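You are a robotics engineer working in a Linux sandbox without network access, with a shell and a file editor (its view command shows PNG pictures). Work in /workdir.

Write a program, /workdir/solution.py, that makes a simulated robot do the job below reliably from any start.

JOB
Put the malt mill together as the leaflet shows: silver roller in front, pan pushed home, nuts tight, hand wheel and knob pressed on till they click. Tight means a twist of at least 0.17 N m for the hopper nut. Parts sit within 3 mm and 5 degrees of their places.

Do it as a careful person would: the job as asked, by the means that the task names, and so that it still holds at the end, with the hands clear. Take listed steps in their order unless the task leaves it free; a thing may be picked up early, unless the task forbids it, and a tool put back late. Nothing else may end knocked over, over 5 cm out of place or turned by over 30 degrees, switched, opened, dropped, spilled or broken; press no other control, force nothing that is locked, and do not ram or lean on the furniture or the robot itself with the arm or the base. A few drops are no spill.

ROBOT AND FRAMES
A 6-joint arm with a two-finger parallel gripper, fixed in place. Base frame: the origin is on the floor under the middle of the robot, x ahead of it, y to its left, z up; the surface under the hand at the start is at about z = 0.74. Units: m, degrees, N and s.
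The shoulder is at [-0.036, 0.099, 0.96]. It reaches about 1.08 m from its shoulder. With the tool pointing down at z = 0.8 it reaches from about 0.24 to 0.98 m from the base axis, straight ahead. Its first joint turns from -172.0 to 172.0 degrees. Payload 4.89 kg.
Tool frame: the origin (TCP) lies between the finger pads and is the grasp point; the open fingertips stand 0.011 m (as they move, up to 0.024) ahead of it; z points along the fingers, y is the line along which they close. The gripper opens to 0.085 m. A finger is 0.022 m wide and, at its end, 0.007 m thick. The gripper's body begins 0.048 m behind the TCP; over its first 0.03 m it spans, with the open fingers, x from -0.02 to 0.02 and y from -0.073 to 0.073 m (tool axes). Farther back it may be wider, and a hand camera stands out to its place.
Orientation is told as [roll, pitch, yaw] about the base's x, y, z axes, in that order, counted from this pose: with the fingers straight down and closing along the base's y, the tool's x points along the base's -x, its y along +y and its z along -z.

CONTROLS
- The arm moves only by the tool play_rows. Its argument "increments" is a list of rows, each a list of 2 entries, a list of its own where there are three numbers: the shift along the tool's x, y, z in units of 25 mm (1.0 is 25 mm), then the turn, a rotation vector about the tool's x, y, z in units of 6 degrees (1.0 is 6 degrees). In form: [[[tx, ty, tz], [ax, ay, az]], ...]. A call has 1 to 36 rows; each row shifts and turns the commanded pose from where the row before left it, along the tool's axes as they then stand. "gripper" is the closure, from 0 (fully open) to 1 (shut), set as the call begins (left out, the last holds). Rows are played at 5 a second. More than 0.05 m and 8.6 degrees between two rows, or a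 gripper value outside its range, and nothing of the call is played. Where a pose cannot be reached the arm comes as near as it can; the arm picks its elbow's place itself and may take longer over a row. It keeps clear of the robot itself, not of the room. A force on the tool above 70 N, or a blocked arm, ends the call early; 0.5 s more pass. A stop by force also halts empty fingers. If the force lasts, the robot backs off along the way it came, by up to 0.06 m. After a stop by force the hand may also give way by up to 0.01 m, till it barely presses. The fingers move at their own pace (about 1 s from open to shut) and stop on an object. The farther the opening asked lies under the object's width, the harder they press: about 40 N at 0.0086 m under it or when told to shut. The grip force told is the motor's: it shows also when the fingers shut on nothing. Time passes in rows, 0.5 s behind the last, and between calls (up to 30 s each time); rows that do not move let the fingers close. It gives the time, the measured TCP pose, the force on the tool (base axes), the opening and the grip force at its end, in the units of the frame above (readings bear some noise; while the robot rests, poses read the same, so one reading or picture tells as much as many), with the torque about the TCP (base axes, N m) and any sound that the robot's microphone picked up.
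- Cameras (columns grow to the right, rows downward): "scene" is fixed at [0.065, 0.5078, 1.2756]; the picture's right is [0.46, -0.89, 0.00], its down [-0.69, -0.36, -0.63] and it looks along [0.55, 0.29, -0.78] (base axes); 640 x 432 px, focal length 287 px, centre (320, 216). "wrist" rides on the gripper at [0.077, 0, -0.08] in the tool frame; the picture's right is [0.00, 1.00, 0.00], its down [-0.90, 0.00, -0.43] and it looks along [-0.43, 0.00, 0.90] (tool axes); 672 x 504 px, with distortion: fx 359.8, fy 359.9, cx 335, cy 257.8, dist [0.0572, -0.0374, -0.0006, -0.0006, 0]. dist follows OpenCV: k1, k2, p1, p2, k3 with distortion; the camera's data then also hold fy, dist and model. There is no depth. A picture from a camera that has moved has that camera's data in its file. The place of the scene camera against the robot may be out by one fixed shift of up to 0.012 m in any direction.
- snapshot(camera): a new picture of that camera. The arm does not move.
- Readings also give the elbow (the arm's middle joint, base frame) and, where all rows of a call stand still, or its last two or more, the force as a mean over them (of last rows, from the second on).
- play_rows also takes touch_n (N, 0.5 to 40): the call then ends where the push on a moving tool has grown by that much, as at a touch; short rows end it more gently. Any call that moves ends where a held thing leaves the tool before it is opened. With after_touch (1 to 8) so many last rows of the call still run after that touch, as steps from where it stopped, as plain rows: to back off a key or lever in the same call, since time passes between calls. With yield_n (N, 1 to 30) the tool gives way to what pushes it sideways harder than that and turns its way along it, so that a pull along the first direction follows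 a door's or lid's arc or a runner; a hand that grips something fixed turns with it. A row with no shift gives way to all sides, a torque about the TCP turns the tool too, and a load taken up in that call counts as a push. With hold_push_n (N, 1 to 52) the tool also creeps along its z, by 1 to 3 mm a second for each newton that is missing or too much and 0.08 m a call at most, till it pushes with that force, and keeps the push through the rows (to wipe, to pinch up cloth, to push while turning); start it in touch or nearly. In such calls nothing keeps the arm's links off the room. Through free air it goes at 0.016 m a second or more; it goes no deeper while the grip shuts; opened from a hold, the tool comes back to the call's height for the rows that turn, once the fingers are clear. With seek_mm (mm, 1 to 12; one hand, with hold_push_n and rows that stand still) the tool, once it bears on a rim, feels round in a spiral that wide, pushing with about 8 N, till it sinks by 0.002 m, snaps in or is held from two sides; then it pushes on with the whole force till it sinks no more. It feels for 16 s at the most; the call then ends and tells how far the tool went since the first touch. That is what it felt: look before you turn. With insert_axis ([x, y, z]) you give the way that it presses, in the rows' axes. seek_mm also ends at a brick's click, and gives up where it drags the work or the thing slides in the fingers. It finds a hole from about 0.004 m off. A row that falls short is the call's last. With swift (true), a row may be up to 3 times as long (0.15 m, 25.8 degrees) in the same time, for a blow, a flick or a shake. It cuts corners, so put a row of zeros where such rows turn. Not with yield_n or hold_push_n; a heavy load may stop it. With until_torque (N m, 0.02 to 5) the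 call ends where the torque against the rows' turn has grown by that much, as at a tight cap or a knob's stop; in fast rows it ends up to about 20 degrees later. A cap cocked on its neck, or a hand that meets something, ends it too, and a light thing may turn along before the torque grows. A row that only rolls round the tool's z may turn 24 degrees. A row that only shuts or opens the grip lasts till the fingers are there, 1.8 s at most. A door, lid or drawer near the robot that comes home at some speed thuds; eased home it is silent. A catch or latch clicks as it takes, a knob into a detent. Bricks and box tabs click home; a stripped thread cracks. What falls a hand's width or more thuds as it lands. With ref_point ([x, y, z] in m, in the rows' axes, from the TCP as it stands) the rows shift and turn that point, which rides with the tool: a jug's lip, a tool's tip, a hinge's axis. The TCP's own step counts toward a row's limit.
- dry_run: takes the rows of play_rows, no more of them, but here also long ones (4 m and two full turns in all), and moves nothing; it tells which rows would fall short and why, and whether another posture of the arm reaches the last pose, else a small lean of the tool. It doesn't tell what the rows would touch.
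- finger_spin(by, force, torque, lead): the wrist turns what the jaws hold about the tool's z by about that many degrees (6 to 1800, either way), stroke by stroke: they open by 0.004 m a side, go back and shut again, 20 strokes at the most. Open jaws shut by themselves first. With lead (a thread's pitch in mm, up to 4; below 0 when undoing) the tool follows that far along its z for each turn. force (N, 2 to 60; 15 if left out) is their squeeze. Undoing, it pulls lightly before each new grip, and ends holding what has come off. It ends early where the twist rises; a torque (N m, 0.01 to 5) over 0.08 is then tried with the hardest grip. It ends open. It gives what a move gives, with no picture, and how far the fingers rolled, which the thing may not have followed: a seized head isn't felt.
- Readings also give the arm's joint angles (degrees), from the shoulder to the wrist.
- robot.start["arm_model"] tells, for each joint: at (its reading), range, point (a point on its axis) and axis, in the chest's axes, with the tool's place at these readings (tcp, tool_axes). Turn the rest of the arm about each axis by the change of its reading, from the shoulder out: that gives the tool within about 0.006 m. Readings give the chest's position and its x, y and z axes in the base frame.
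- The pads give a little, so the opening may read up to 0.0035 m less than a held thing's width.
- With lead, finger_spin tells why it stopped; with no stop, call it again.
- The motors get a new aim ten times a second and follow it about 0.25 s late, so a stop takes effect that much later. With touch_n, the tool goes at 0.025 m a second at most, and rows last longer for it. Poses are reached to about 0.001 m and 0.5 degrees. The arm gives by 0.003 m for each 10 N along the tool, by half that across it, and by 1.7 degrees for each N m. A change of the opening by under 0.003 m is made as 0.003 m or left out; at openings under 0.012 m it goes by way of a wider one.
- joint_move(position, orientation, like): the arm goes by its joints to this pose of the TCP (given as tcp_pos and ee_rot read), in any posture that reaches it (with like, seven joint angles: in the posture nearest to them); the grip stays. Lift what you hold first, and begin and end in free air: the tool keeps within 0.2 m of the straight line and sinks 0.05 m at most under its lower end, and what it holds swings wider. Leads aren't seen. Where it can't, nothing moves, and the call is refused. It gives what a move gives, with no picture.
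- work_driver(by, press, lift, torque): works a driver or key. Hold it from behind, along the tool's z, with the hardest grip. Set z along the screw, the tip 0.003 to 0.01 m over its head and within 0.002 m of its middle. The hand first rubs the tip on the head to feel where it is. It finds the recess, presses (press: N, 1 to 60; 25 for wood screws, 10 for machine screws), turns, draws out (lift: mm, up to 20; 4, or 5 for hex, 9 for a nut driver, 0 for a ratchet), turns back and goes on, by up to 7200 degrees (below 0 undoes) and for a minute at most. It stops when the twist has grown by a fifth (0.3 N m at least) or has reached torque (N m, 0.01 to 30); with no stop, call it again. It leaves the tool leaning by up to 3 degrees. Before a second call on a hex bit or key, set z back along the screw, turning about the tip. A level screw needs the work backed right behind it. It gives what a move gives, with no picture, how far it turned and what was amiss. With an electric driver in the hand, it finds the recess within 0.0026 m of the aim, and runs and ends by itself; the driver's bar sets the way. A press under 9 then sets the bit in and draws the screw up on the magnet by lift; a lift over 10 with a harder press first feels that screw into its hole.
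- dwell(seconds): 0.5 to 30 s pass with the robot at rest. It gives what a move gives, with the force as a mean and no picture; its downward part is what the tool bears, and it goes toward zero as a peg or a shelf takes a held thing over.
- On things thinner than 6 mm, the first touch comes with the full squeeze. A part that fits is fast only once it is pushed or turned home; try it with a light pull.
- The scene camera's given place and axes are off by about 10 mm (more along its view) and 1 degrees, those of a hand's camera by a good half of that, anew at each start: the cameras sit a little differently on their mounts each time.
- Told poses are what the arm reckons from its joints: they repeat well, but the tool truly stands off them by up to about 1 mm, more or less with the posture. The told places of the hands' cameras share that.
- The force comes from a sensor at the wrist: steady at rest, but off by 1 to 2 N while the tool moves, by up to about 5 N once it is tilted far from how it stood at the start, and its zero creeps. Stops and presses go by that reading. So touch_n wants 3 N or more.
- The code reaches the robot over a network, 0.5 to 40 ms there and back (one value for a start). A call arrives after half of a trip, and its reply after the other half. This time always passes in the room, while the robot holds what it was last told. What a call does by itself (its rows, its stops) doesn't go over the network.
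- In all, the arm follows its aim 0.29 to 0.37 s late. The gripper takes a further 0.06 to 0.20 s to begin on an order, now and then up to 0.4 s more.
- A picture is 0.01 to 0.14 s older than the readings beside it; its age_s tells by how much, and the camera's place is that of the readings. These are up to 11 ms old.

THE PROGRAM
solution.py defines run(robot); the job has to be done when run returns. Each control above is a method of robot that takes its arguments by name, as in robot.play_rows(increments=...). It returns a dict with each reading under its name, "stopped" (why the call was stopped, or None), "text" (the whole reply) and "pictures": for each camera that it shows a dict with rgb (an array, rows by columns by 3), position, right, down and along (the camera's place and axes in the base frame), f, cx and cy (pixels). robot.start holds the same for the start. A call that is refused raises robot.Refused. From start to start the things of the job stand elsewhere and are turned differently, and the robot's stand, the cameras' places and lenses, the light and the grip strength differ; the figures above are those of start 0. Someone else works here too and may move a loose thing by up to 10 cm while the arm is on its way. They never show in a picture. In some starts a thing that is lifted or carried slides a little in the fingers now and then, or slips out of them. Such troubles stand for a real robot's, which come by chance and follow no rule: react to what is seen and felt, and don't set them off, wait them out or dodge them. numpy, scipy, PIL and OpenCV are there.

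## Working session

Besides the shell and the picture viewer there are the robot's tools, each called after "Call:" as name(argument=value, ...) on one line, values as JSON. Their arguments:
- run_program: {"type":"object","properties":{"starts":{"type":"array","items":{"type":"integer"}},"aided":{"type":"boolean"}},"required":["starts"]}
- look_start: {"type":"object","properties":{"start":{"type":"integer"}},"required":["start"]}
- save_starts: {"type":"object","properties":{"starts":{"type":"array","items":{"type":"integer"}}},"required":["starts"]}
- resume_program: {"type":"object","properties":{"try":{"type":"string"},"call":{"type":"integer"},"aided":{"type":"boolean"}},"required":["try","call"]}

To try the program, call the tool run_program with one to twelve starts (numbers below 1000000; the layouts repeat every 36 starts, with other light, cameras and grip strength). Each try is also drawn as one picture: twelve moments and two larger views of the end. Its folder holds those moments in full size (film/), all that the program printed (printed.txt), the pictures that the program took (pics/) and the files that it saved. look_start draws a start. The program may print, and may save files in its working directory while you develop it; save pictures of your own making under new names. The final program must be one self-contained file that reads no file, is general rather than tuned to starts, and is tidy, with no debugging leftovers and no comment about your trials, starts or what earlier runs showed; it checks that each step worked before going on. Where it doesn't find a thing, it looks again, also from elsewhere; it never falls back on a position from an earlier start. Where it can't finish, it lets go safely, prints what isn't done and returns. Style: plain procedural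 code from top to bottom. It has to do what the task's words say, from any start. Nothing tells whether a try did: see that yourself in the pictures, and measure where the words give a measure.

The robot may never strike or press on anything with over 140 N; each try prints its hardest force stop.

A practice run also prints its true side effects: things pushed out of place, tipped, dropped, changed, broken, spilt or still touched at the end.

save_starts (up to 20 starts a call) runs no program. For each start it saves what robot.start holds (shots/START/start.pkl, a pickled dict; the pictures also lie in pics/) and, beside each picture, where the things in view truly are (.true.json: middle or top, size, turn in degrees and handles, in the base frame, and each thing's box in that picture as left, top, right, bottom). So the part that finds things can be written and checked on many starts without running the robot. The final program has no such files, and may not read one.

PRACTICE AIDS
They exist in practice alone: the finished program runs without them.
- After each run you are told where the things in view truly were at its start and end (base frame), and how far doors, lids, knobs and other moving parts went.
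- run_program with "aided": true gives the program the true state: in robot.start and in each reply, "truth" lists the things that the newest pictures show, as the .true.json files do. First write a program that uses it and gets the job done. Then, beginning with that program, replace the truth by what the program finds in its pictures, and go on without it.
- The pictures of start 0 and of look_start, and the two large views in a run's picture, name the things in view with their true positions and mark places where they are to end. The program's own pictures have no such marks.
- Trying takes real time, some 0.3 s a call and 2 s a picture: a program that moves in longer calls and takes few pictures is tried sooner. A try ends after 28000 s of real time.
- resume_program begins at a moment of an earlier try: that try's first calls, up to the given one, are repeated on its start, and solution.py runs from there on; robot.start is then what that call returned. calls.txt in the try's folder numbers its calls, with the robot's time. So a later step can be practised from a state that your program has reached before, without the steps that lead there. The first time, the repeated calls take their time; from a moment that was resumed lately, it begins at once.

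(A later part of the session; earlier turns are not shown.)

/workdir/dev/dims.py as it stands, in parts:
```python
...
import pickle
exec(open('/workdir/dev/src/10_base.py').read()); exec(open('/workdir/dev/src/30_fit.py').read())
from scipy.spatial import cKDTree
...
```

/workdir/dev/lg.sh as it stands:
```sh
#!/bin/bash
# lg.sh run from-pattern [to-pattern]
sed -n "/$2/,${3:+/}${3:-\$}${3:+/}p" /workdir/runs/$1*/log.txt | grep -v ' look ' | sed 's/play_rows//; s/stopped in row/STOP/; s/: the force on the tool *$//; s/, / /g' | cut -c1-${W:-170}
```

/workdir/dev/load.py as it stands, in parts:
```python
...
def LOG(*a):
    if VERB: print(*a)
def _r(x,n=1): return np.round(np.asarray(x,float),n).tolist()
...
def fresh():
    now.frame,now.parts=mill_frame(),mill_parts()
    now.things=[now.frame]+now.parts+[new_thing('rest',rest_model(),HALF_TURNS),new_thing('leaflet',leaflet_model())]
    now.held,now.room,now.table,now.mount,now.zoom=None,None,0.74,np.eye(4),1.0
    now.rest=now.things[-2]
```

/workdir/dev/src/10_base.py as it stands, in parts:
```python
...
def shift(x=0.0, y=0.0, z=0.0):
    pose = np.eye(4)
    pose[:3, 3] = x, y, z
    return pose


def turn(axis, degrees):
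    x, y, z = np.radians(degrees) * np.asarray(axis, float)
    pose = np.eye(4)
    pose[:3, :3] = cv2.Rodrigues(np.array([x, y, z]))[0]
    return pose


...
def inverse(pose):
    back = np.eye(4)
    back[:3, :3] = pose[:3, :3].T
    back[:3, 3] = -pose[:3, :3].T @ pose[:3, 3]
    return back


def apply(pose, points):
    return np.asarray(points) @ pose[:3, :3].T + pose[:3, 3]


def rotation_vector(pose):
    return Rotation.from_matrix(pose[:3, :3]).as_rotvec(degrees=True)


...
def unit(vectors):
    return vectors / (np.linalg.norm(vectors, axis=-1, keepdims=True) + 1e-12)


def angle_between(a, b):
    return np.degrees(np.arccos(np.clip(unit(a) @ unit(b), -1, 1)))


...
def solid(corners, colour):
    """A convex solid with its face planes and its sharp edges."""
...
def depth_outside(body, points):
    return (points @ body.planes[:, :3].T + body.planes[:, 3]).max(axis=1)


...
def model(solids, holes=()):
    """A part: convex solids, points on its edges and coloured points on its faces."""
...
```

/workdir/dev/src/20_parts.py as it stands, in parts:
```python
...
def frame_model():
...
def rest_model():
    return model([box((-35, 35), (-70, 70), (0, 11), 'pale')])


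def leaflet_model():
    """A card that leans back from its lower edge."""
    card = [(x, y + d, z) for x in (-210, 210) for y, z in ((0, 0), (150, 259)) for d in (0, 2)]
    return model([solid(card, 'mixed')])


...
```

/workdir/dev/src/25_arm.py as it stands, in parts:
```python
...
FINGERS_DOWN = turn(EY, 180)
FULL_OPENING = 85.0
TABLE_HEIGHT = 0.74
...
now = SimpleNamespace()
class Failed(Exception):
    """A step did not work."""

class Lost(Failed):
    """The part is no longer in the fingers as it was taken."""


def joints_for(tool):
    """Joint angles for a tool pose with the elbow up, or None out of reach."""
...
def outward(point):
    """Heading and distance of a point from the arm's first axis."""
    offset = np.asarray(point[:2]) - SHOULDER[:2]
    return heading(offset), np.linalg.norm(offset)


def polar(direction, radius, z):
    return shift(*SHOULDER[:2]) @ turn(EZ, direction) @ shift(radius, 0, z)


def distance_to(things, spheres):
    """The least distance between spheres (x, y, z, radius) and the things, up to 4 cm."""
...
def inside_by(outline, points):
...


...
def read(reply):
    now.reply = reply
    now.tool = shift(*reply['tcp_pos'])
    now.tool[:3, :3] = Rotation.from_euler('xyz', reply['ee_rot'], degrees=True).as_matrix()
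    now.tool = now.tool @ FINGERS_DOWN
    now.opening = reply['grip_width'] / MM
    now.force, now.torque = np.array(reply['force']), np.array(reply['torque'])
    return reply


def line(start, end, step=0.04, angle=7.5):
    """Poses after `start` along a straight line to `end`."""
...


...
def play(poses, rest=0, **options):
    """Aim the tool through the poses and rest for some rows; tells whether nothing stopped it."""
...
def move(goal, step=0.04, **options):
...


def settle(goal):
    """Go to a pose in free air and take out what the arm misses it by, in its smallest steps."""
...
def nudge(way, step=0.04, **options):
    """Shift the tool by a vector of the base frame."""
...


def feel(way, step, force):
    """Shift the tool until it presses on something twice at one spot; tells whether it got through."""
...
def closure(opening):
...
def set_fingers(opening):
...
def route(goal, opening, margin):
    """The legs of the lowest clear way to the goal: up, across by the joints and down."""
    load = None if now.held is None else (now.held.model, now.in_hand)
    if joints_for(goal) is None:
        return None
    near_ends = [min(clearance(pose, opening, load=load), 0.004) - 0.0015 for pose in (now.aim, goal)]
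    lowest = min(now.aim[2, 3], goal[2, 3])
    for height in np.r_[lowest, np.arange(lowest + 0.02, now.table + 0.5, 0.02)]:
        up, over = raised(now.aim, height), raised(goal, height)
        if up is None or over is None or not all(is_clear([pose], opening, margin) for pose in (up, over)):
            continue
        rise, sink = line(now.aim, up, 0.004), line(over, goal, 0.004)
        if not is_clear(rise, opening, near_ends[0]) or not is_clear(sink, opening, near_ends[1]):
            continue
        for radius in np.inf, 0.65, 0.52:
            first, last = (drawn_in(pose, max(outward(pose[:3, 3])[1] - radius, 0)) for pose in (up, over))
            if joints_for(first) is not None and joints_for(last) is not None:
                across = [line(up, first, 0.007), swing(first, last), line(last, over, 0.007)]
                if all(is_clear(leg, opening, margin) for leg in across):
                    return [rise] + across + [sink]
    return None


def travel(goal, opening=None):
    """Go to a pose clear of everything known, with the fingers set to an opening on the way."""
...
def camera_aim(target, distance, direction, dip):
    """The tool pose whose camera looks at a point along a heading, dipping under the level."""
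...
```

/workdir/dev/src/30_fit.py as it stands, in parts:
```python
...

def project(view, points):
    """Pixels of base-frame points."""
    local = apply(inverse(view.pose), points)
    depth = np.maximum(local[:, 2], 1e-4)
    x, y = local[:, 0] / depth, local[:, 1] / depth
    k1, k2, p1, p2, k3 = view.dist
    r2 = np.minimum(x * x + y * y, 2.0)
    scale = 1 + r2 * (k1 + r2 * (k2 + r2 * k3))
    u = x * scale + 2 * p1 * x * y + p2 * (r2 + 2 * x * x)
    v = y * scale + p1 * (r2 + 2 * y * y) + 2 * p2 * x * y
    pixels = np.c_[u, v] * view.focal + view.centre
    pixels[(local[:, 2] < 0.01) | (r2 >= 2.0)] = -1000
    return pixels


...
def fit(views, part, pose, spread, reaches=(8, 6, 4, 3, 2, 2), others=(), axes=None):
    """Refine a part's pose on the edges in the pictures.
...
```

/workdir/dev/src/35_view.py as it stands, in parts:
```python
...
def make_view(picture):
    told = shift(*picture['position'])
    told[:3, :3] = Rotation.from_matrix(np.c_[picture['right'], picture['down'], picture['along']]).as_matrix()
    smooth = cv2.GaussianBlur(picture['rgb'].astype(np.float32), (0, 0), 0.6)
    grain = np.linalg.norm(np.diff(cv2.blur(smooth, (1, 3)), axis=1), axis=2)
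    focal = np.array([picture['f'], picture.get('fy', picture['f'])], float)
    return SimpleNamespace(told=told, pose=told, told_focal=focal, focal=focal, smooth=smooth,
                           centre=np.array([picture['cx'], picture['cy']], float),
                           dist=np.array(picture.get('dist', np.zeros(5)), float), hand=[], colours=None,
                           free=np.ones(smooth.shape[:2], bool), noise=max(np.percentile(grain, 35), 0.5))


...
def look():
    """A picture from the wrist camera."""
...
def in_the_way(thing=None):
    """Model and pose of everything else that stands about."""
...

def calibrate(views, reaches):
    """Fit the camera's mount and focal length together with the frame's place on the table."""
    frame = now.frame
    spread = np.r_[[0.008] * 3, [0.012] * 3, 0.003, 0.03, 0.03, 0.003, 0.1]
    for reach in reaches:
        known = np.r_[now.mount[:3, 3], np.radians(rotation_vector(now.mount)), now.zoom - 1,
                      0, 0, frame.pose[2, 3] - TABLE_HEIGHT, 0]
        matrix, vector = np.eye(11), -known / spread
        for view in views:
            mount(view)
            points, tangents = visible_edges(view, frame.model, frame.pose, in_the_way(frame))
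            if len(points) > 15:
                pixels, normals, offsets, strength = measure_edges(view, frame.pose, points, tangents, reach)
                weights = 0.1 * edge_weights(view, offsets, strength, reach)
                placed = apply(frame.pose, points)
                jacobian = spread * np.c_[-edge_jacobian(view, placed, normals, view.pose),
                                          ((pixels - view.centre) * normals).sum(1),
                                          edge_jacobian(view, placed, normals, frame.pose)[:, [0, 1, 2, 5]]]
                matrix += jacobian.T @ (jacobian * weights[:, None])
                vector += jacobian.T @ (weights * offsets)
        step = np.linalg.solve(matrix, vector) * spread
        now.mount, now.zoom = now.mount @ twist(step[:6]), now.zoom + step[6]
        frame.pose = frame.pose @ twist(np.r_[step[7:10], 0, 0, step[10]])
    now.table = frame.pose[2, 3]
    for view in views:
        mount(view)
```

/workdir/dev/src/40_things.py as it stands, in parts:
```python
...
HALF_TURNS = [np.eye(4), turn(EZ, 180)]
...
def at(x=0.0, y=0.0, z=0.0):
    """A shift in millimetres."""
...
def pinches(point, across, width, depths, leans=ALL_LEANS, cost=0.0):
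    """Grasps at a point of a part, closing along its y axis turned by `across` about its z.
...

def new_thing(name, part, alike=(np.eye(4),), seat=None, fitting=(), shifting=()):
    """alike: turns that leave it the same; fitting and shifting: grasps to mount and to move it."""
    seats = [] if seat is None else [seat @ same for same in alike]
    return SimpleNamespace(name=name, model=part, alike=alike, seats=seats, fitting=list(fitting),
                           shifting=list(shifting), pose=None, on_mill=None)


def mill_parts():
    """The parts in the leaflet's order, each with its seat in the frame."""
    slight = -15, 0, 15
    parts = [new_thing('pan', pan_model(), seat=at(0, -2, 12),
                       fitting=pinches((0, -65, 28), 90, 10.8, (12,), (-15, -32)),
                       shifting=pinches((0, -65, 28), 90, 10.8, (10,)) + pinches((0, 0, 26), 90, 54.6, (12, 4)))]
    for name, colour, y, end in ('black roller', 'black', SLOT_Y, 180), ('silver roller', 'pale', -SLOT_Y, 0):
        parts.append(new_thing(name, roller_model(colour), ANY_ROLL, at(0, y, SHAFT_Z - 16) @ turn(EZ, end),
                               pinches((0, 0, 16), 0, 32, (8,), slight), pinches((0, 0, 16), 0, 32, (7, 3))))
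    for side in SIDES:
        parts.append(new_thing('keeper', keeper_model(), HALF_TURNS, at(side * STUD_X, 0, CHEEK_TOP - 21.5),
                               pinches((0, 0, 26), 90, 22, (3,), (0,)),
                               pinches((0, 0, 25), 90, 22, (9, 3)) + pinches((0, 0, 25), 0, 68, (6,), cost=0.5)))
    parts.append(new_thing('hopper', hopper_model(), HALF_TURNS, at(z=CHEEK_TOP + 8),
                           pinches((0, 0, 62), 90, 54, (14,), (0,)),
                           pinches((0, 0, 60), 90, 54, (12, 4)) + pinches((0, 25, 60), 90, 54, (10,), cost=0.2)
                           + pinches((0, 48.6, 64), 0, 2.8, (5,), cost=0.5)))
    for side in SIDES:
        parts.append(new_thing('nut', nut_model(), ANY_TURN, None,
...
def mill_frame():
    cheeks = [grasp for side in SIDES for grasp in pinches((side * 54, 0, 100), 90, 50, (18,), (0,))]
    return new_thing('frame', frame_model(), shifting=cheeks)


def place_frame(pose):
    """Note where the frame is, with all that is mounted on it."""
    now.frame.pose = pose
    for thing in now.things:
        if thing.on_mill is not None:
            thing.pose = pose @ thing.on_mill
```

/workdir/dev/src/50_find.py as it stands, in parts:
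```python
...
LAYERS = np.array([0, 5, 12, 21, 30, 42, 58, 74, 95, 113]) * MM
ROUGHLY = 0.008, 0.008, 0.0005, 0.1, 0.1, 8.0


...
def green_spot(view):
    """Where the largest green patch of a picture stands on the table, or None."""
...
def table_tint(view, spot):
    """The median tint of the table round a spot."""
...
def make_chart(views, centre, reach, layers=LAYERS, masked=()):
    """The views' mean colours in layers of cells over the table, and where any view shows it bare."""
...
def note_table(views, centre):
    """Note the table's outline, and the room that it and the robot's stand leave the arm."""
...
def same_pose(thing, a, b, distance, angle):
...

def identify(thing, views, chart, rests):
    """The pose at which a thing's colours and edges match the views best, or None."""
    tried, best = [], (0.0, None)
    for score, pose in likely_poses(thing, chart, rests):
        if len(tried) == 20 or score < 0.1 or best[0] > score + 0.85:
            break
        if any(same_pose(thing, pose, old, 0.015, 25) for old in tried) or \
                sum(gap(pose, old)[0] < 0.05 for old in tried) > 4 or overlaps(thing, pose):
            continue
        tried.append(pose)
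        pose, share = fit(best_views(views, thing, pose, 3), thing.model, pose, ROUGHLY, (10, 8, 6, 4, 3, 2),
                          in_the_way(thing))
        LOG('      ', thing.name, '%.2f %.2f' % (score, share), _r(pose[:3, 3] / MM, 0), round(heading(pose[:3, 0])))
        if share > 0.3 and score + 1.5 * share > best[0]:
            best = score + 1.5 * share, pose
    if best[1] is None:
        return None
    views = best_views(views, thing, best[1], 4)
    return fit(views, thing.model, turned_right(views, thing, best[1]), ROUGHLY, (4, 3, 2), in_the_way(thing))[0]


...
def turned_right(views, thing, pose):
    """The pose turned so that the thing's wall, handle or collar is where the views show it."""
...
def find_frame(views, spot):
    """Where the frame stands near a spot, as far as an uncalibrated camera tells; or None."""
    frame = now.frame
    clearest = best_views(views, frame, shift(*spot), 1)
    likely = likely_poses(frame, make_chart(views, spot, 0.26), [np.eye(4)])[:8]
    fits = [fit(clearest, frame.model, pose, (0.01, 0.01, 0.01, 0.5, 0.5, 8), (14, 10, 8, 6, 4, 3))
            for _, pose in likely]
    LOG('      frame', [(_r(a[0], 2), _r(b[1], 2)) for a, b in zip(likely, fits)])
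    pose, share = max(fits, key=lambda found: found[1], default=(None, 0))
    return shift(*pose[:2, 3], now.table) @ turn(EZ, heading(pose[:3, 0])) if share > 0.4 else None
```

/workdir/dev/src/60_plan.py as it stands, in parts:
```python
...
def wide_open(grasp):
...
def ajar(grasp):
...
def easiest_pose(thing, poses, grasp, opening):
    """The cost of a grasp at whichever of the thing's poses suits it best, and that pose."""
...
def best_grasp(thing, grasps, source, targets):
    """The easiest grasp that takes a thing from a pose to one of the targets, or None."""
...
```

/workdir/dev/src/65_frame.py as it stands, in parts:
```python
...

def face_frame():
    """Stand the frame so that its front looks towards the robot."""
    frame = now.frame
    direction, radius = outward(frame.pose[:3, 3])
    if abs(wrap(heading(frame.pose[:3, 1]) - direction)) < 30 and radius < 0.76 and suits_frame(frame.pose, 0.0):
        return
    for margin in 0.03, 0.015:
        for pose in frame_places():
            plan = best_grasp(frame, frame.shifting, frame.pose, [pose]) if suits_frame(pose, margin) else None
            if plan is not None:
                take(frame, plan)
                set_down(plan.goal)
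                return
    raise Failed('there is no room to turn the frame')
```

```bash
cd /workdir && W=220 dev/lg.sh 022 'line_up' | head -16;  W=220 dev/lg.sh 022 'line_up' | tail -8; cut -c1-700 runs/023_start15/log.txt | tail -6; grep -n 'way\|STOP\|stopped' runs/020_start15/log.txt | cut -c1-150 | head -30
```

```text
 275.2 > line_up
 281.9    fit ['frame'] moved [0.7 -0.5 0.2 -0.0 -0.0 0.0] share 0.92
 281.9    in hand [-0.0 -0.2 0.0 0.1 -0.4 0.0] share 0.85
 286.4 way [0.2 -0.3 -19.7]
 292.9 #158  36 {'touch_n': 4.0} F [-1.4 0.1 1.1] T [-0.08 -0.02 0.01] w 24.5 STOP 30: the force on the tool changed by as much as was asked; the commanded pose now lies on the row's line as far along as the tool got 
 294.6 #159  9 {'touch_n': 4.0} F [-1.0 0.7 1.1] T [-0.07 -0.04 -0.01] w 24.5 STOP 6
 294.6 way [0.4 -0.4 -6.0]
 294.6 room [(0 np.float64(14.4)) (5 np.float64(14.5)) (10 np.float64(12.3)) (15 np.float64(10.0)) (20 np.float64(7.7)) (25 np.float64(3.9)) (30 np.float64(1.1)) (35 np.float64(-1.4)) (40 np.float64(-1.4)) (45 np.float64
 295.8 #160  1 {'gripper': 0.61} F [-0.4 0.1 0.7] T [-0.02 -0.06 0.01] w 33.5  
 299.3 #162  6 {'gripper': 0.75 'until_torque': 0.15} F [5.5 11.2 -0.1] T [0.1 -0.11 0.04] w 24.5  
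 299.3 stroke 0 F [-2.2 11.0 -0.3] Tz 0.030 grip 15.4 24.5 at [1.5 0.1 -0.8 -0.6 0.1 24.7] [([0.404 0.663 0.883] 12.0)]
 300.8 #163  1 {'gripper': 0.61} F [-0.1 0.7 -0.2] T [-0.11 -0.01 0.0] w 32.8  
 305.3 #165  6 {'gripper': 0.75 'until_torque': 0.15} F [4.6 12.0 0.2] T [0.09 -0.05 0.04] w 24.8  
 305.3 stroke 1 F [-3.4 11.6 0.7] Tz 0.030 grip 15.6 24.799999999999997 at [2.1 0.5 -0.7 -0.6 0.3 24.8] 
 306.8 #166  1 {'gripper': 0.61} F [-0.5 0.7 0.0] T [-0.12 -0.08 0.01] w 33.3  
 311.2 #168  6 {'gripper': 0.75 'until_torque': 0.15} F [5.1 10.5 -0.7] T [0.16 -0.27 0.04] w 24.8  
 552.1 #293  1 {'gripper': 0.61} F [0.0 0.3 -0.1] T [-0.05 -0.01 0.0] w 32.8  
 556.3 #295  6 {'gripper': 0.75 'until_torque': 0.15} F [2.6 9.8 -0.2] T [0.07 -0.05 0.06] w 24.8  
 556.3 stroke 42 F [-4.3 8.0 -0.6] Tz 0.060 grip 15.4 24.799999999999997 at [1.8 -0.4 -0.1 -0.6 0.1 25.5] [([0.404 0.663 0.877] 78.0)]
 557.8 #296  1 {'gripper': 0.61} F [0.0 0.6 0.2] T [-0.09 0.0 0.01] w 32.8  
 561.7 #298  6 {'gripper': 0.75 'until_torque': 0.15} F [0.3 1.4 0.1] T [-0.15 0.03 -0.1] w 24.8 STOP 4: the torque grew by the amount asked; the commanded pose is now the measured one 
 561.7 stroke 43 F [-0.4 0.3 0.3] Tz -0.090 grip 15.7 24.799999999999997 at [2.3 -1.1 -0.6 -0.4 -0.0 -8.1] 
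 561.7 STOP 4: the torque grew by the amount asked; the commanded pose is now the measured one
 561.7 STATE n call 298
 563.0 [([0.404, 0.663, 0.877], 62.0)]
 570.2 #306 play_rows 1 {'gripper': 1.0} F [-0.2, -0.9, 0.6] T [-0.19, 0.08, -0.01] w 24.5  
 609.8 [(-21.1, 0.1), (-20.3, 0.11), (-19.2, 0.12), (-18.4, 0.11), (-17.1, 0.13), (-16.2, 0.12), (-15.4, 0.13), (-14.1, 0.12), (-13.3, 0.13), (-12.4, 0.17), (-11.1, 0.18), (-10.3, 0.12), (-9.2, 0.2), (-8.4, 0.15), (-7.2, 0.19), (-6.4, 0.22), (-5.1, 0.19), (-4.4, 0.23), (-3.2, 0.24), (-2.5, 0.2), (-1.3, 0.26), (-0.2, 0.22), (0.5, 0.23), (1.6, 0.25), (2.6, 0.29), (3.7, 0.32), (4.5, 0.32), (5.5, 0.29), (6.5, 0.32), (7.6, 0.34), (8.5, 0.32), (9.5, 0.34), (10.4, 0.37), (11.4, 0.37), (12.3, 0.39), (13.2, 0.4), (14.4, 0.47), (15.3, 0.38), (16.1, 0.43), (17.1, 0.43), (18.4, 0.45), (19.3, 0.38), (20.1, 0.44), (21.3, 0.56)]
 611.0 #351 play_rows 1 {'gripper': 0.61} F [0.2, 0.8, -0.2] T [-0.13, 0.03, 0.0] w 33.3  
 611.0 #352 look 1
 611.0 [([0.404, 0.663, 0.877], 21.0)] [([0.454, 0.622, 0.808], -39.0)]
45:  73.2 #39 play_rows 36 {'touch_n': 8.0} F [0.1, 0.1, 1.0] T [0.13, -0.08, 0.0] w 12.0 stopped in row 36: the force on the tool changed by as much 
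46:  75.3 #40 play_rows 7 {'touch_n': 8.0} F [0.0, -0.6, 0.8] T [0.22, -0.1, 0.0] w 12.0 stopped in row 7: the force on the tool  
47:  75.3 way [-0.3, 11.4, -2.2]
48:  79.0 #41 play_rows 16 {'touch_n': 8.0} F [-0.7, -0.7, -0.2] T [0.08, -0.05, -0.02] w 12.0 stopped in row 16: the force on the tool 
49:  80.4 #42 play_rows 4 {'touch_n': 8.0} F [-1.2, -1.6, 0.2] T [0.2, -0.04, -0.01] w 12.0 stopped in row 4: the force on the tool  
50:  80.4 way [0.4, -0.1, -2.6]
72: 108.0 way [0.0, 0.1, -41.5]
75: 118.6 way [-0.4, -0.1, -0.3]
97: 148.8 way [-0.5, -0.1, -42.1]
100: 159.2 way [0.0, 0.2, 0.2]
122: 184.8 way [0.7, 0.4, -29.1]
124: 192.1 way [0.6, -0.2, -0.0]
146: 220.8 way [-0.9, -0.0, -30.8]
148: 228.3 way [-0.9, -0.5, 0.6]
170: 253.3 way [-0.3, -0.1, -21.7]
172: 259.0 way [0.2, -1.0, 0.3]
```

```bash
cd /workdir && cat > dev/src/55_survey.py <<'E'


# ---------------------------------------------------------------- looking round

SEARCH_ORDER = ('leaflet', 'pan', 'hand wheel', 'guard', 'lid', 'rest', 'hopper', 'black roller', 'silver roller',
                'keeper', 'knob', 'nut')
OVERVIEW = [(0, 0.5, 0.39), (-20, 0.5, 0.39), (-36, 0.52, 0.39), (-24, 0.72, 0.34), (0, 0.72, 0.34),
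            (20, 0.72, 0.34), (36, 0.72, 0.34), (40, 0.52, 0.39), (20, 0.5, 0.39)]
ROUND_THE_FRAME = [(0.35, 0, 60), (0.24, -50, 45), (0.22, -115, 64), (0.25, 0, 30), (0.24, 50, 45), (0.22, 115, 64)]


def look_from(tool):
    """A list with the picture from a tool pose; empty where the arm has no way there."""
    if route(tool, now.opening, 0.006) is None:
        return []
    travel(tool)
    return [look()]


def look_at(point, distance, side, dip):
    return look_from(camera_aim(point, distance, outward(point)[0] + side, dip))


def overview(spot, aside=0):
    """Pictures of the whole table from above; they tell the arm how much room it has as it goes."""
    views = []
    for side, radius, height in OVERVIEW:
        views += look_from(polar(outward(spot)[0] + side + aside, radius, now.table + height) @ FINGERS_DOWN)
        if now.tint is None and views:
            now.tint = table_tint(views[0], spot)
        note_table(now.views + views, spot)
    return views


def spot_frame():
    """Roughly where the frame is: from the fixed camera, or else by a sweep of the hand's."""
    spot = green_spot(make_view(now.robot.start['pictures']['scene']))
    for side in 0, -35, 35, -70, 70:
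        if spot is None:
            views = look_from(polar(outward(now.robot.start['tcp_pos'])[0] + side, 0.5, 1.13) @ FINGERS_DOWN)
            spot = green_spot(views[0]) if views else None
    if spot is None:
        raise Failed('the frame is nowhere to be seen')
    return spot


def identify_loose(views, names=SEARCH_ORDER):
    """Find all the things of these names that are not yet on the mill."""
    loose = [thing for name in names for thing in now.things if thing.name == name and thing.on_mill is None]
    for thing in loose:
        thing.pose = None
    chart = make_chart(views, now.frame.pose[:3, 3], 0.76, masked=mill())
    for thing in loose:
        thing.pose = identify(thing, views, chart, thing.rests[:1])


def survey():
    """Find the frame, calibrate the camera on it and find everything else."""
    frame, spot = now.frame, spot_frame()
    for aside in 0, 10:
        now.views += overview(spot, aside)
        frame.pose = find_frame(now.views, spot)
        if frame.pose is not None:
            break
    else:
        raise Failed('the frame was not found')
    calibrate(now.views, (14, 12, 10, 8, 6, 4, 3))
    frame.pose = turned_right(now.views, frame, frame.pose)
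    identify_loose(now.views, ['leaflet'])
    for place in ROUND_THE_FRAME:
        now.views += look_at(apply(frame.pose, frame.model.middle), *place)
        calibrate(now.views, (10, 7, 5, 3))
    frame.pose = turned_right(now.views, frame, frame.pose)
    calibrate(now.views, (3, 2, 2))
    note_table(now.views, spot)
    identify_loose(now.views)
    if any(thing.pose is None for thing in now.things):
        identify_loose(now.views + overview(spot, -10))


def find_near(thing, spot):
    """Look for a thing round a spot from three sides; gives its pose or None."""
    views = []
    for side, dip in (-45, 58), (0, 72), (45, 58):
        views += look_at(np.r_[spot[:2], now.table + 0.03], 0.36, side, dip)
    if not views:
        return None
    chart = make_chart(views, spot, 0.28, masked=mill())
    pose = identify(thing, views, chart, thing.rests[:1], 0.6)
    return identify(thing, views, chart, thing.rests, 0.45) if pose is None else pose


def search(thing):
    """Find a thing anew: round where it was last known, and then over the whole table."""
    last, thing.pose = thing.pose, None
    if last is not None:
        thing.pose = find_near(thing, last[:3, 3])
    for aside in 5, -8:
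        if thing.pose is None:
            views = overview(now.frame.pose[:3, 3], aside)
            identify_loose(views, SEARCH_ORDER[1:])
            if thing.pose is None:
                chart = make_chart(views, now.frame.pose[:3, 3], 0.76, masked=mill())
                thing.pose = identify(thing, views, chart, thing.rests, 0.45)
    if thing.pose is None:
        raise Failed('the %s was not found' % thing.name)


def check_mill(view, guide):
    """Refine the mill's place on the frame or on a mounted part; tells whether the view shows it there."""
    pose, share = fit([view], guide.model, guide.pose, ON_TABLE, others=in_the_way(guide))
    if share > 0.4:
        place_frame(pose @ inverse(guide.on_mill))
    return share > 0.4


def find_mill():
    """Make sure of where the mill stands, from its front."""
    frame = now.frame
    views = look_at(apply(frame.pose, frame.model.middle), 0.28, 0, 50)
    if views and check_mill(views[0], frame):
        return
    last = frame.pose
    for thing in now.things:
        thing.pose = None if thing.on_mill is not None else thing.pose
    pose = find_near(frame, last[:3, 3])
    place_frame(last if pose is None else pose)
    if pose is None:
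        raise Failed('the frame was not found again')
E
cat > dev/src/70_steps.py <<'E'


# ---------------------------------------------------------------- taking and putting down

def fingers_empty():
    return now.opening < now.grasp.width - 6


def check_hold(view):
    """Follow a slide of the held part in the fingers; the simplest pose that fits the view is taken."""
    held, believed = now.held, now.tool @ now.in_hand
    if fingers_empty():
        raise Failed('the %s slipped out of the fingers' % held.name)
    slid, share = believed, 0.0
    for sunk in 0, 4, 8, 12:
        found = fit([view], held.model, at(z=-sunk) @ believed, SLIDING, (12, 8, 6, 4, 3, 2), in_the_way(), now.tool)
        slid, share = found if found[1] > share + 0.05 else (slid, share)
        if share > 0.75:
            break
    tilted, tilted_share = fit([view], held.model, slid, TILTING, (12, 8, 6, 4, 3, 2), in_the_way(), now.tool)
    LOG('   in hand', _m(believed, slid, held), '%.2f' % share, _m(believed, tilted, held), '%.2f' % tilted_share)
    if max(share, tilted_share) < 0.3:
        raise Failed('the %s is not in the fingers as it was taken' % held.name)
    pose = tilted if tilted_share > share + 0.1 else slid
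    if not same_pose(held, pose, believed, 1.5 * MM, 2):
        now.in_hand = inverse(now.tool) @ pose


def squeezed(in_hand, grasp):
    """A part's pose in the hand once the pads have centred it and laid it flat."""
    miss = in_hand @ grasp.pose
    return shift(miss[0, 3], 0, miss[2, 3]) @ turn(EY, rotation_vector(miss)[1]) @ inverse(grasp.pose)


def take(thing, plan):
    """Grasp a thing on the table and lift it a little."""
    grasp, thing.pose = plan.grasp, plan.origin
    travel(thing.pose @ grasp.pose @ shift(z=-STAND_OFF), wide_open(grasp))
    pose, share = fit([look()], thing.model, thing.pose, ON_TABLE, others=in_the_way(thing))
    if share < 0.4:
        raise Failed('the %s is not where it was' % thing.name)
    thing.pose = pose
    settle(thing.pose @ grasp.pose @ shift(z=-0.04))
    if not feel(0.04 * now.aim[:3, 2], 0.004, 8):
        raise Failed('the fingers met something on their way to the %s' % thing.name)
    if fit([look()], thing.model, thing.pose, ON_TABLE, (4, 3, 2), in_the_way(thing))[1] < 0.35:
        raise Failed('the %s is not between the fingers' % thing.name)
    set_fingers(grasp.width - 10)
    if abs(now.opening + 1 - grasp.width) > 3.5:
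        set_fingers(wide_open(grasp))
        raise Failed('the fingers missed the %s' % thing.name)
    now.held, now.grasp, now.in_hand = thing, grasp, squeezed(inverse(now.tool) @ thing.pose, grasp)
    nudge(0.025 * EZ, 0.006)
    check_hold(look())


def release():
    """Open the fingers and draw them back."""
    now.held.pose, now.held = now.tool @ now.in_hand, None
    set_fingers(ajar(now.grasp))
    nudge(-STAND_OFF * now.aim[:3, 2], 0.015)


def set_down(goal):
    """Put the held thing on the table."""
    thing = now.held
    travel(shift(z=0.03) @ goal @ inverse(now.in_hand))
    feel(-0.038 * EZ, 1.5 * MM, 12 if thing is now.frame else 6)
    release()
    if thing.pose[2, 3] < goal[2, 3] + 0.02:
        thing.pose = goal


def clear_hand():
    """Get the hand empty and free: what it still holds goes back to where it was taken."""
    if now.held is not None and not fingers_empty():
        set_down(now.held.pose)
        return
    if now.held is not None:
        now.held.pose, now.held = shift(*now.tool[:2, 3] - now.held.pose[:2, 3]) @ now.held.pose, None
    if now.tool[2, 3] < now.table + 0.25:
        feel(-STAND_OFF * now.aim[:3, 2], 0.01, 12)


def free_spots(thing):
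    """Places on the table within easy reach that have room all round, the best first."""
    others = [other for other in now.things if other is not thing]
    radius, spots = np.linalg.norm(thing.model.size[:2]) / 2, []
    for side in range(-60, 61, 4):
        for reach in np.arange(0.48, 0.81, 0.04):
            spot = polar(outward(now.frame.pose[:3, 3])[0] + side, reach, now.table)[:3, 3]
            room = distance_to(others, np.array([[*spot, radius + 0.02]]))
            if room > -0.01 and inside_by(now.outline, spot)[0] > radius + 0.02:
                spots.append((np.linalg.norm(spot - thing.pose[:3, 3]) + abs(reach - 0.66) - 8 * room, spot))
    return [spot for _, spot in sorted(spots, key=lambda entry: entry[0])]


def shift_part(part, seats):
    """Move a part to where it can be taken for fitting, or else turn it on to another of its sides."""
    origins = [part.pose @ same for same in part.alike]
    grasps = [grasp for grasp in part.shifting if easiest_pose(part, origins, grasp, wide_open(grasp))[1] is not None]
    for rest in part.rests if grasps else ():
        if rest is not part.rests[0] and angle_between(rest[2, :3], EZ) > angle_between(part.pose[2, :3], EZ) - 30:
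            continue
        for spot in free_spots(part)[:12:2]:
            poses = [shift(*spot) @ turn(EZ, yaw) @ rest for yaw in range(0, 360, 30)]
            if rest is part.rests[0]:
                poses = [pose for pose in poses if best_grasp(part, part.fitting, pose, seats) is not None]
            plan = best_grasp(part, grasps, part.pose, [pose @ same for pose in poses for same in part.alike])
            if plan is not None:
                take(part, plan)
                set_down(plan.goal)
                return
    raise Failed('the hand cannot get at the %s' % part.name)


def fetch(part):
    """Take a part so that it can be fitted; gives its seat in the frame."""
    seats = [now.frame.pose @ seat for seat in part.seats]
    for _ in range(3):
        plan = best_grasp(part, part.fitting, part.pose, seats)
        LOG('plan', part.name, None if plan is None else _r(plan.cost, 2))
        if plan is not None:
            take(part, plan)
            return inverse(now.frame.pose) @ plan.goal
        shift_part(part, seats)
    raise Failed('the %s cannot be taken for fitting' % part.name)
E
cat > dev/src/80_mount.py <<'E'


# ---------------------------------------------------------------- fitting the parts

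HOVER = {'black roller': 42, 'silver roller': 42, 'keeper': 30, 'hopper': 22, 'guard': 34, 'lid': 14}
THREAD, STROKE, TIGHT = 6.0, 25, 0.32


def guide_for(part):
    """What a part is lined up with."""
    return next(other for other in now.things if other.name == ('hopper' if part.name in ('guard', 'lid') else 'frame'))


def line_up(seat, offset):
    """Bring the held part to an offset (mm) from its seat, looking at it and at the mill."""
    travel(now.frame.pose @ at(*offset) @ seat @ inverse(now.in_hand))
    for _ in range(3):
        view = look()
        if not check_mill(view, guide_for(now.held)):
            raise Failed('the mill is not where it was')
        check_hold(view)
        goal = now.frame.pose @ at(*offset) @ seat @ inverse(now.in_hand)
        correction = gap(goal, now.tool)[0]
        settle(goal)
        if correction < 5 * MM:
            break


def way_to_seat(seat):
    """What the held part lacks of its seat, in mm along the frame's axes."""
    held = inverse(now.frame.pose) @ now.tool @ now.in_hand
    return (apply(seat, now.held.model.middle) - apply(held, now.held.model.middle)) / MM


def feed(way, step=1.0, force=8):
    """Shift the tool by millimetres along the frame's axes until it presses on something."""
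    through = feel(now.frame.pose[:3, :3] @ np.array(way) * MM, step * MM, force)
    if now.held is not None and fingers_empty():
        raise Failed('the %s slipped out of the fingers' % now.held.name)
    return through


def seek(direction):
    """Let a part that bears on a rim feel round for its way in, along a direction of the frame."""
    axis = now.aim[:3, :3].T @ now.frame.pose[:3, :3] @ direction
    play([], rest=2, seek_mm=3, hold_push_n=10, insert_axis=axis.tolist())
    now.aim = now.tool


def insert(seat, direction, hover, short=0.0, force=12):
    """Bring the held part along a direction of the frame to its seat, or to so many mm short of it."""
    for _ in range(3):
        line_up(seat, -hover * direction)
        for seeking in False, True:
            if seeking:
                seek(direction)
            feed(direction * (way_to_seat(seat) @ direction - short + 3), force=force)
            LOG('way', _r(way_to_seat(seat)))
            if way_to_seat(seat) @ direction < short + 2.5:
                return
        feed(direction * (way_to_seat(seat) @ direction - hover), 2, 15)
    raise Failed('the %s does not go on to its seat' % now.held.name)


def slide_in_pan(seat):
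    """Lower the pan between the cheeks, just short of the back wall, and push it home."""
    for _ in range(3):
        line_up(seat, (0, -12, 112))
        if feed((0, 0, -80), 4, 12):
            feed((0, 0, -38))
        LOG('way', _r(way_to_seat(seat)))
        if way_to_seat(seat)[2] > -6:
            feed((0, 17, 0), force=9)
            LOG('way', _r(way_to_seat(seat)))
            if way_to_seat(seat)[1] < 3:
                return
        feed((0, way_to_seat(seat)[1] - 12, 0), 2, 15)
        feed((0, 0, way_to_seat(seat)[2] + 112), 4, 15)
    raise Failed('the pan does not go home')


def press_on(seat):
    """Press the knob or the hand wheel on to its shaft till it clicks."""
    inward, now.heard = -seat[:3, 2], ''
    insert(seat, inward, 22, force=10)
    for force in 13, 17:
        if 'snap' not in now.heard:
            feed(7 * inward, 0.7, force)
    if 'snap' not in now.heard:
        feed(-22 * inward, 2, 15)
        raise Failed('the %s does not click' % now.held.name)


def twist_felt():
    """The mean twist about the tool's axis over a few readings."""
    readings = []
    for _ in range(3):
        play([], rest=1)
        readings.append(-now.torque @ now.tool[:3, 2])
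    return np.mean(readings)


def wrench(start):
    """One slow stroke with a firm grip; gives the twist that it came to."""
    zero, twists = twist_felt(), [0.0]
    set_fingers(0)
    for angle in range(3, 2 * STROKE, 3):
        move(start @ turn(EZ, angle))
        twists.append(-now.torque @ now.tool[:3, 2] - zero)
        if np.mean(twists[-2:]) > TIGHT - 0.03 and twist_felt() - zero > TIGHT:
            LOG('twists', _r(twists, 2))
            return TIGHT
    LOG('twists', _r(twists, 2))
    return np.mean(twists[-3:])


def screw_down(seat):
    """Set a nut on its stud, run it down in strokes that clear the hopper, and tighten it."""
    insert(seat, -EZ, 20, THREAD, force=5)
    loose, light, snug = closure(ajar(now.grasp)), closure(now.grasp.width - 4), False
    set_fingers(ajar(now.grasp))
    settle(now.frame.pose @ at(z=THREAD - 1) @ seat @ inverse(now.grasp.pose @ now.in_hand) @ now.grasp.pose)
    start, end = now.aim @ turn(EZ, -STROKE), now.aim @ turn(EZ, STROKE)
    for _ in range(75):
        play([now.aim] + line(now.aim, start, angle=12.5), gripper=loose)
        if not snug:
            snug = not play([start] + line(start, end, angle=12.5), gripper=light, until_torque=0.15)
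            continue
        reached = wrench(start)
        if reached >= TIGHT:
            set_fingers(ajar(now.grasp))
            move(start @ turn(EZ, STROKE))
            return
        snug = reached > 0.06
    raise Failed('the nut does not come tight')


def is_seated(part):
    """Whether pictures show a part on its seat; where the first leaves doubt, it looks from other sides."""
    views = [look()]
    for side in -40, 40, None:
        check_mill(views[-1], guide_for(part))
        pose, share = fit(views, part.model, part.pose, ON_SEAT, (6, 4, 3, 2), in_the_way(part))
        LOG('seated', part.name, _m(part.pose, pose, part), '%.2f' % share)
        if share > 0.4 and same_pose(part, pose, part.pose, 2.5 * MM, 4):
            return True
        if side is not None:
            views += look_at(apply(part.pose, part.model.middle), 0.24, side, 50)
    return False


def mount_part(part):
    seat = fetch(part)
    if part.name == 'pan':
        slide_in_pan(seat)
    elif part.name == 'nut':
        screw_down(seat)
    elif part.name in HOVER:
        insert(seat, -EZ, HOVER[part.name])
    else:
        press_on(seat)
    release()
    part.on_mill, part.pose = seat, now.frame.pose @ seat
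    if not is_seated(part):
        part.on_mill = None
        raise Failed('the %s is not on its seat' % part.name)


# ---------------------------------------------------------------- the job

def persist(step, thing):
    """Do a step; after a mishap, free the hand, find the mill and the thing again and try anew."""
    for attempts_left in range(5, -1, -1):
        try:
            if thing.pose is None:
                search(thing)
            return step(thing)
        except Failed as trouble:
            if not attempts_left:
                raise
            print('Trying again: %s.' % trouble)
            LOG('TROUBLE', trouble)
        clear_hand()
        find_mill()
        if thing is not now.frame:
            search(thing)


def withdraw():
    """Leave the hand empty, open and well above the table."""
    try:
        if now.held is not None or now.tool[2, 3] < now.table + 0.1:
            clear_hand()
        travel(polar(outward(now.tool[:3, 3])[0], 0.48, now.table + 0.36) @ FINGERS_DOWN)
        set_fingers(FULL_OPENING)
    except (Failed, now.robot.Refused) as trouble:
        print('The hand stays where it is: %s.' % trouble)


def run(robot):
    now.robot, now.heard, now.held, now.views = robot, '', None, []
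    now.table, now.tint, now.outline, now.room, now.mount, now.zoom = TABLE_HEIGHT, None, None, None, np.eye(4), 1.0
    now.frame, now.parts, now.rest = mill_frame(), mill_parts(), new_thing('rest', rest_model(), HALF_TURNS)
    now.things = [now.frame] + now.parts + [now.rest, new_thing('leaflet', leaflet_model())]
    read(robot.start)
    now.aim = now.tool
    try:
        survey()
        persist(face_frame, now.frame)
        for part in now.parts:
            persist(mount_part, part)
        print('The mill is assembled.')
    except (Failed, robot.Refused) as trouble:
        print('Stopped: %s.' % trouble)
        print('Not fitted: %s.' % ', '.join(part.name for part in now.parts if part.on_mill is None))
    withdraw()
E
python3 - <<'E'
p='/workdir/dev/src/50_find.py';s=open(p).read()
s=s.replace("ROUGHLY = 0.008, 0.008, 0.0005, 0.1, 0.1, 8.0\n","")
s=s.replace("def identify(thing, views, chart, rests):","def identify(thing, views, chart, rests, least_share=0.4):").replace("if share > 0.3 and score","if share > least_share and score")
s=s.replace("(0.01, 0.01, 0.01, 0.5, 0.5, 8), (14, 10, 8, 6, 4, 3))\n            for _, pose in likely]","UNCALIBRATED, (14, 10, 8, 6, 4, 3)) for _, pose in likely]")
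open(p,'w').write(s)
p='/workdir/dev/src/30_fit.py';s=open(p).read()
s=s.replace("""def project(view, points):""","""# How far a thing may be from where it is believed: shifts along and turns about x, y and z.
UNCALIBRATED = 0.01, 0.01, 0.01, 0.5, 0.5, 8.0
ROUGHLY = 0.008, 0.008, 0.0005, 0.1, 0.1, 8.0
ON_TABLE = 0.01, 0.01, 0.0002, 0.05, 0.05, 5.0
ON_SEAT = 0.001, 0.001, 0.001, 0.5, 0.5, 0.5
SLIDING = 0.004, 0.001, 0.004, 0.05, 0.05, 0.05
TILTING = 0.004, 0.001, 0.004, 1.0, 4.0, 1.0


def project(view, points):""",1)
open(p,'w').write(s)
p='/workdir/dev/src/25_arm.py';s=open(p).read()
s=s.replace('''class Lost(Failed):
    """The part is no longer in the fingers as it was taken."""


''','')
s=s.replace("    now.reply = reply\n","    now.reply, now.heard = reply, now.heard + str(reply.get('heard', ''))\n")
s=s.replace("""    lowest = min(now.aim[2, 3], goal[2, 3])
""","""    lowest = min(now.aim[2, 3], goal[2, 3])
    if np.linalg.norm(now.aim[:2, 3] - goal[:2, 3]) > 0.06:
        lowest = max(lowest, now.table + 0.13)
""")
open(p,'w').write(s)
p='/workdir/dev/src/35_view.py';s=open(p).read()
s=s.replace("hand=[], colours=None,","hand=[],")
s=s.replace('''def calibrate(''','''def mill():
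    """Model and pose of the frame and of all that is mounted on it."""
    return [(thing.model, thing.pose) for thing in now.things if thing.on_mill is not None and thing.pose is not None]


def calibrate(''')
open(p,'w').write(s)
p='/workdir/dev/src/40_things.py';s=open(p).read()
s=s.replace('''def new_thing(''','''def resting_poses(part, alike):
    """The ways in which a part can lie on the table, upright first."""
    hull, centre = solid(part.corners / MM, None), part.face.mean(axis=0)
    rests = [np.eye(4)]
    for *normal, offset in hull.planes:
        height, down = -(normal @ centre + offset), np.array(normal)
        stable = depth_outside(hull, (centre + height * down)[None])[0] < 1e-6
        if stable and all(angle_between(-rest[2, :3] @ same[:3, :3], down) > 20 for rest in rests for same in alike):
            tipped = turn(unit(np.cross(down, -EZ) + 1e-9 * EX), angle_between(down, -EZ))
            rests.append(shift(z=height) @ tipped @ shift(*-centre))
    return rests


def new_thing(''')
s=s.replace("""    return SimpleNamespace(name=name, model=part, alike=alike, seats=seats, fitting=list(fitting),
                           shifting=list(shifting), pose=None, on_mill=None)""","""    return SimpleNamespace(name=name, model=part, alike=alike, seats=seats, rests=resting_poses(part, alike),
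                           fitting=list(fitting), shifting=list(shifting), pose=None, on_mill=None)""")
s=s.replace("""pinches((0, 0, 16), 0, 32, (7, 3))))
""","""pinches((0, 0, 16), 0, 32, (7, 3))))
        parts[-1].rests = [at(z=6), at()]
""")
s=s.replace("""    return new_thing('frame', frame_model(), shifting=cheeks)
""","""    frame = new_thing('frame', frame_model(), shifting=cheeks)
    frame.on_mill, frame.rests = np.eye(4), frame.rests[:1]
    return frame
""").replace("""    now.frame.pose = pose
    for thing in now.things:""","""    for thing in now.things:""")
open(p,'w').write(s)
p='/workdir/dev/src/65_frame.py';s=open(p).read()
s=s.replace('''def face_frame():
    """Stand the frame so that its front looks towards the robot."""
    frame = now.frame
''','''def face_frame(frame):
    """Stand the frame so that its front looks towards the robot."""
''').replace("""                set_down(plan.goal)
""","""                set_down(plan.goal)
                find_mill()
""")
open(p,'w').write(s)
p='/workdir/dev/src/20_parts.py';s=open(p).read()
s=s.replace("box((-35, 35), (-70, 70), (0, 11), 'pale')","box((-35, 35), (-70, 70), (0, 7), 'pale')")
open(p,'w').write(s)
E
cat > dev/t7.py <<'E'
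exec(open('/workdir/dev/load.py').read())
t0=time.time();fresh();print(time.time()-t0)
for t in now.things: print(t.name,[(_r(r[2,:3],2),_r(apply(r,t.model.corners)[:,2].min()/MM)) for r in t.rests])
E
python3 dev/t7.py
```

```text
0.38123035430908203
frame [([0.0, 0.0, 1.0], 3.0)]
pan [([0.0, 0.0, 1.0], 0.0), ([1.0, 0.0, 0.0], -0.0), ([0.0, 1.0, 0.0], -0.0), ([0.0, 0.0, -1.0], -0.1), ([0.0, -1.0, 0.0], -0.0), ([-1.0, 0.0, 0.0], -0.0)]
black roller [([0.0, 0.0, 1.0], 6.0), ([0.0, 0.0, 1.0], 0.0)]
silver roller [([0.0, 0.0, 1.0], 6.0), ([0.0, 0.0, 1.0], 0.0)]
keeper [([0.0, 0.0, 1.0], 0.5), ([1.0, 0.0, 0.0], -0.0), ([0.0, 0.85, 0.52], -0.0), ([0.0, 0.0, -1.0], -0.1)]
keeper [([0.0, 0.0, 1.0], 0.5), ([1.0, 0.0, 0.0], -0.0), ([0.0, 0.85, 0.52], -0.0), ([0.0, 0.0, -1.0], -0.1)]
hopper [([0.0, 0.0, 1.0], 0.0), ([0.82, 0.0, -0.57], 0.0), ([0.0, 0.87, 0.49], -0.0), ([0.0, 0.0, -1.0], -0.2)]
nut [([0.0, 0.0, 1.0], 0.0), ([0.99, 0.13, 0.0], 0.0), ([0.89, 0.12, 0.44], 0.0), ([0.0, 0.0, -1.0], -0.0)]
nut [([0.0, 0.0, 1.0], 0.0), ([0.99, 0.13, 0.0], 0.0), ([0.89, 0.12, 0.44], 0.0), ([0.0, 0.0, -1.0], -0.0)]
guard [([0.0, 0.0, 1.0], 0.0), ([0.78, 0.0, -0.62], 0.0), ([0.0, 0.43, -0.9], 0.0), ([0.0, 0.0, -1.0], -0.0)]
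lid [([0.0, 0.0, 1.0], 0.0), ([1.0, 0.0, 0.0], -0.0), ([0.65, 0.0, -0.76], 0.0), ([0.29, 0.22, -0.93], 0.0), ([0.29, -0.22, -0.93], 0.0), ([0.0, 1.0, 0.0], -0.0), ([0.0, 0.0, -1.0], -0.0)]
knob [([0.0, 0.0, 1.0], 0.0), ([0.99, 0.13, 0.0], -0.0), ([0.7, 0.09, -0.7], -0.0), ([0.0, 0.0, -1.0], -0.0)]
hand wheel [([0.0, 0.0, 1.0], 0.0), ([0.31, 0.04, -0.95], -0.0), ([0.27, -0.35, -0.9], 0.0), ([0.23, 0.48, -0.85], 0.0), ([-0.91, 0.38, -0.14], 0.0), ([-0.91, -0.38, -0.14], 0.0)]
rest [([0.0, 0.0, 1.0], 0.0), ([1.0, 0.0, 0.0], -0.0), ([0.0, 1.0, 0.0], -0.0), ([0.0, 0.0, -1.0], -0.2)]
leaflet [([0.0, 0.0, 1.0], 0.0), ([1.0, 0.0, 0.0], -0.0), ([0.0, 0.87, -0.5], -0.0), ([0.0, -0.87, 0.5], -0.0), ([-1.0, 0.0, 0.0], -0.0)]
```

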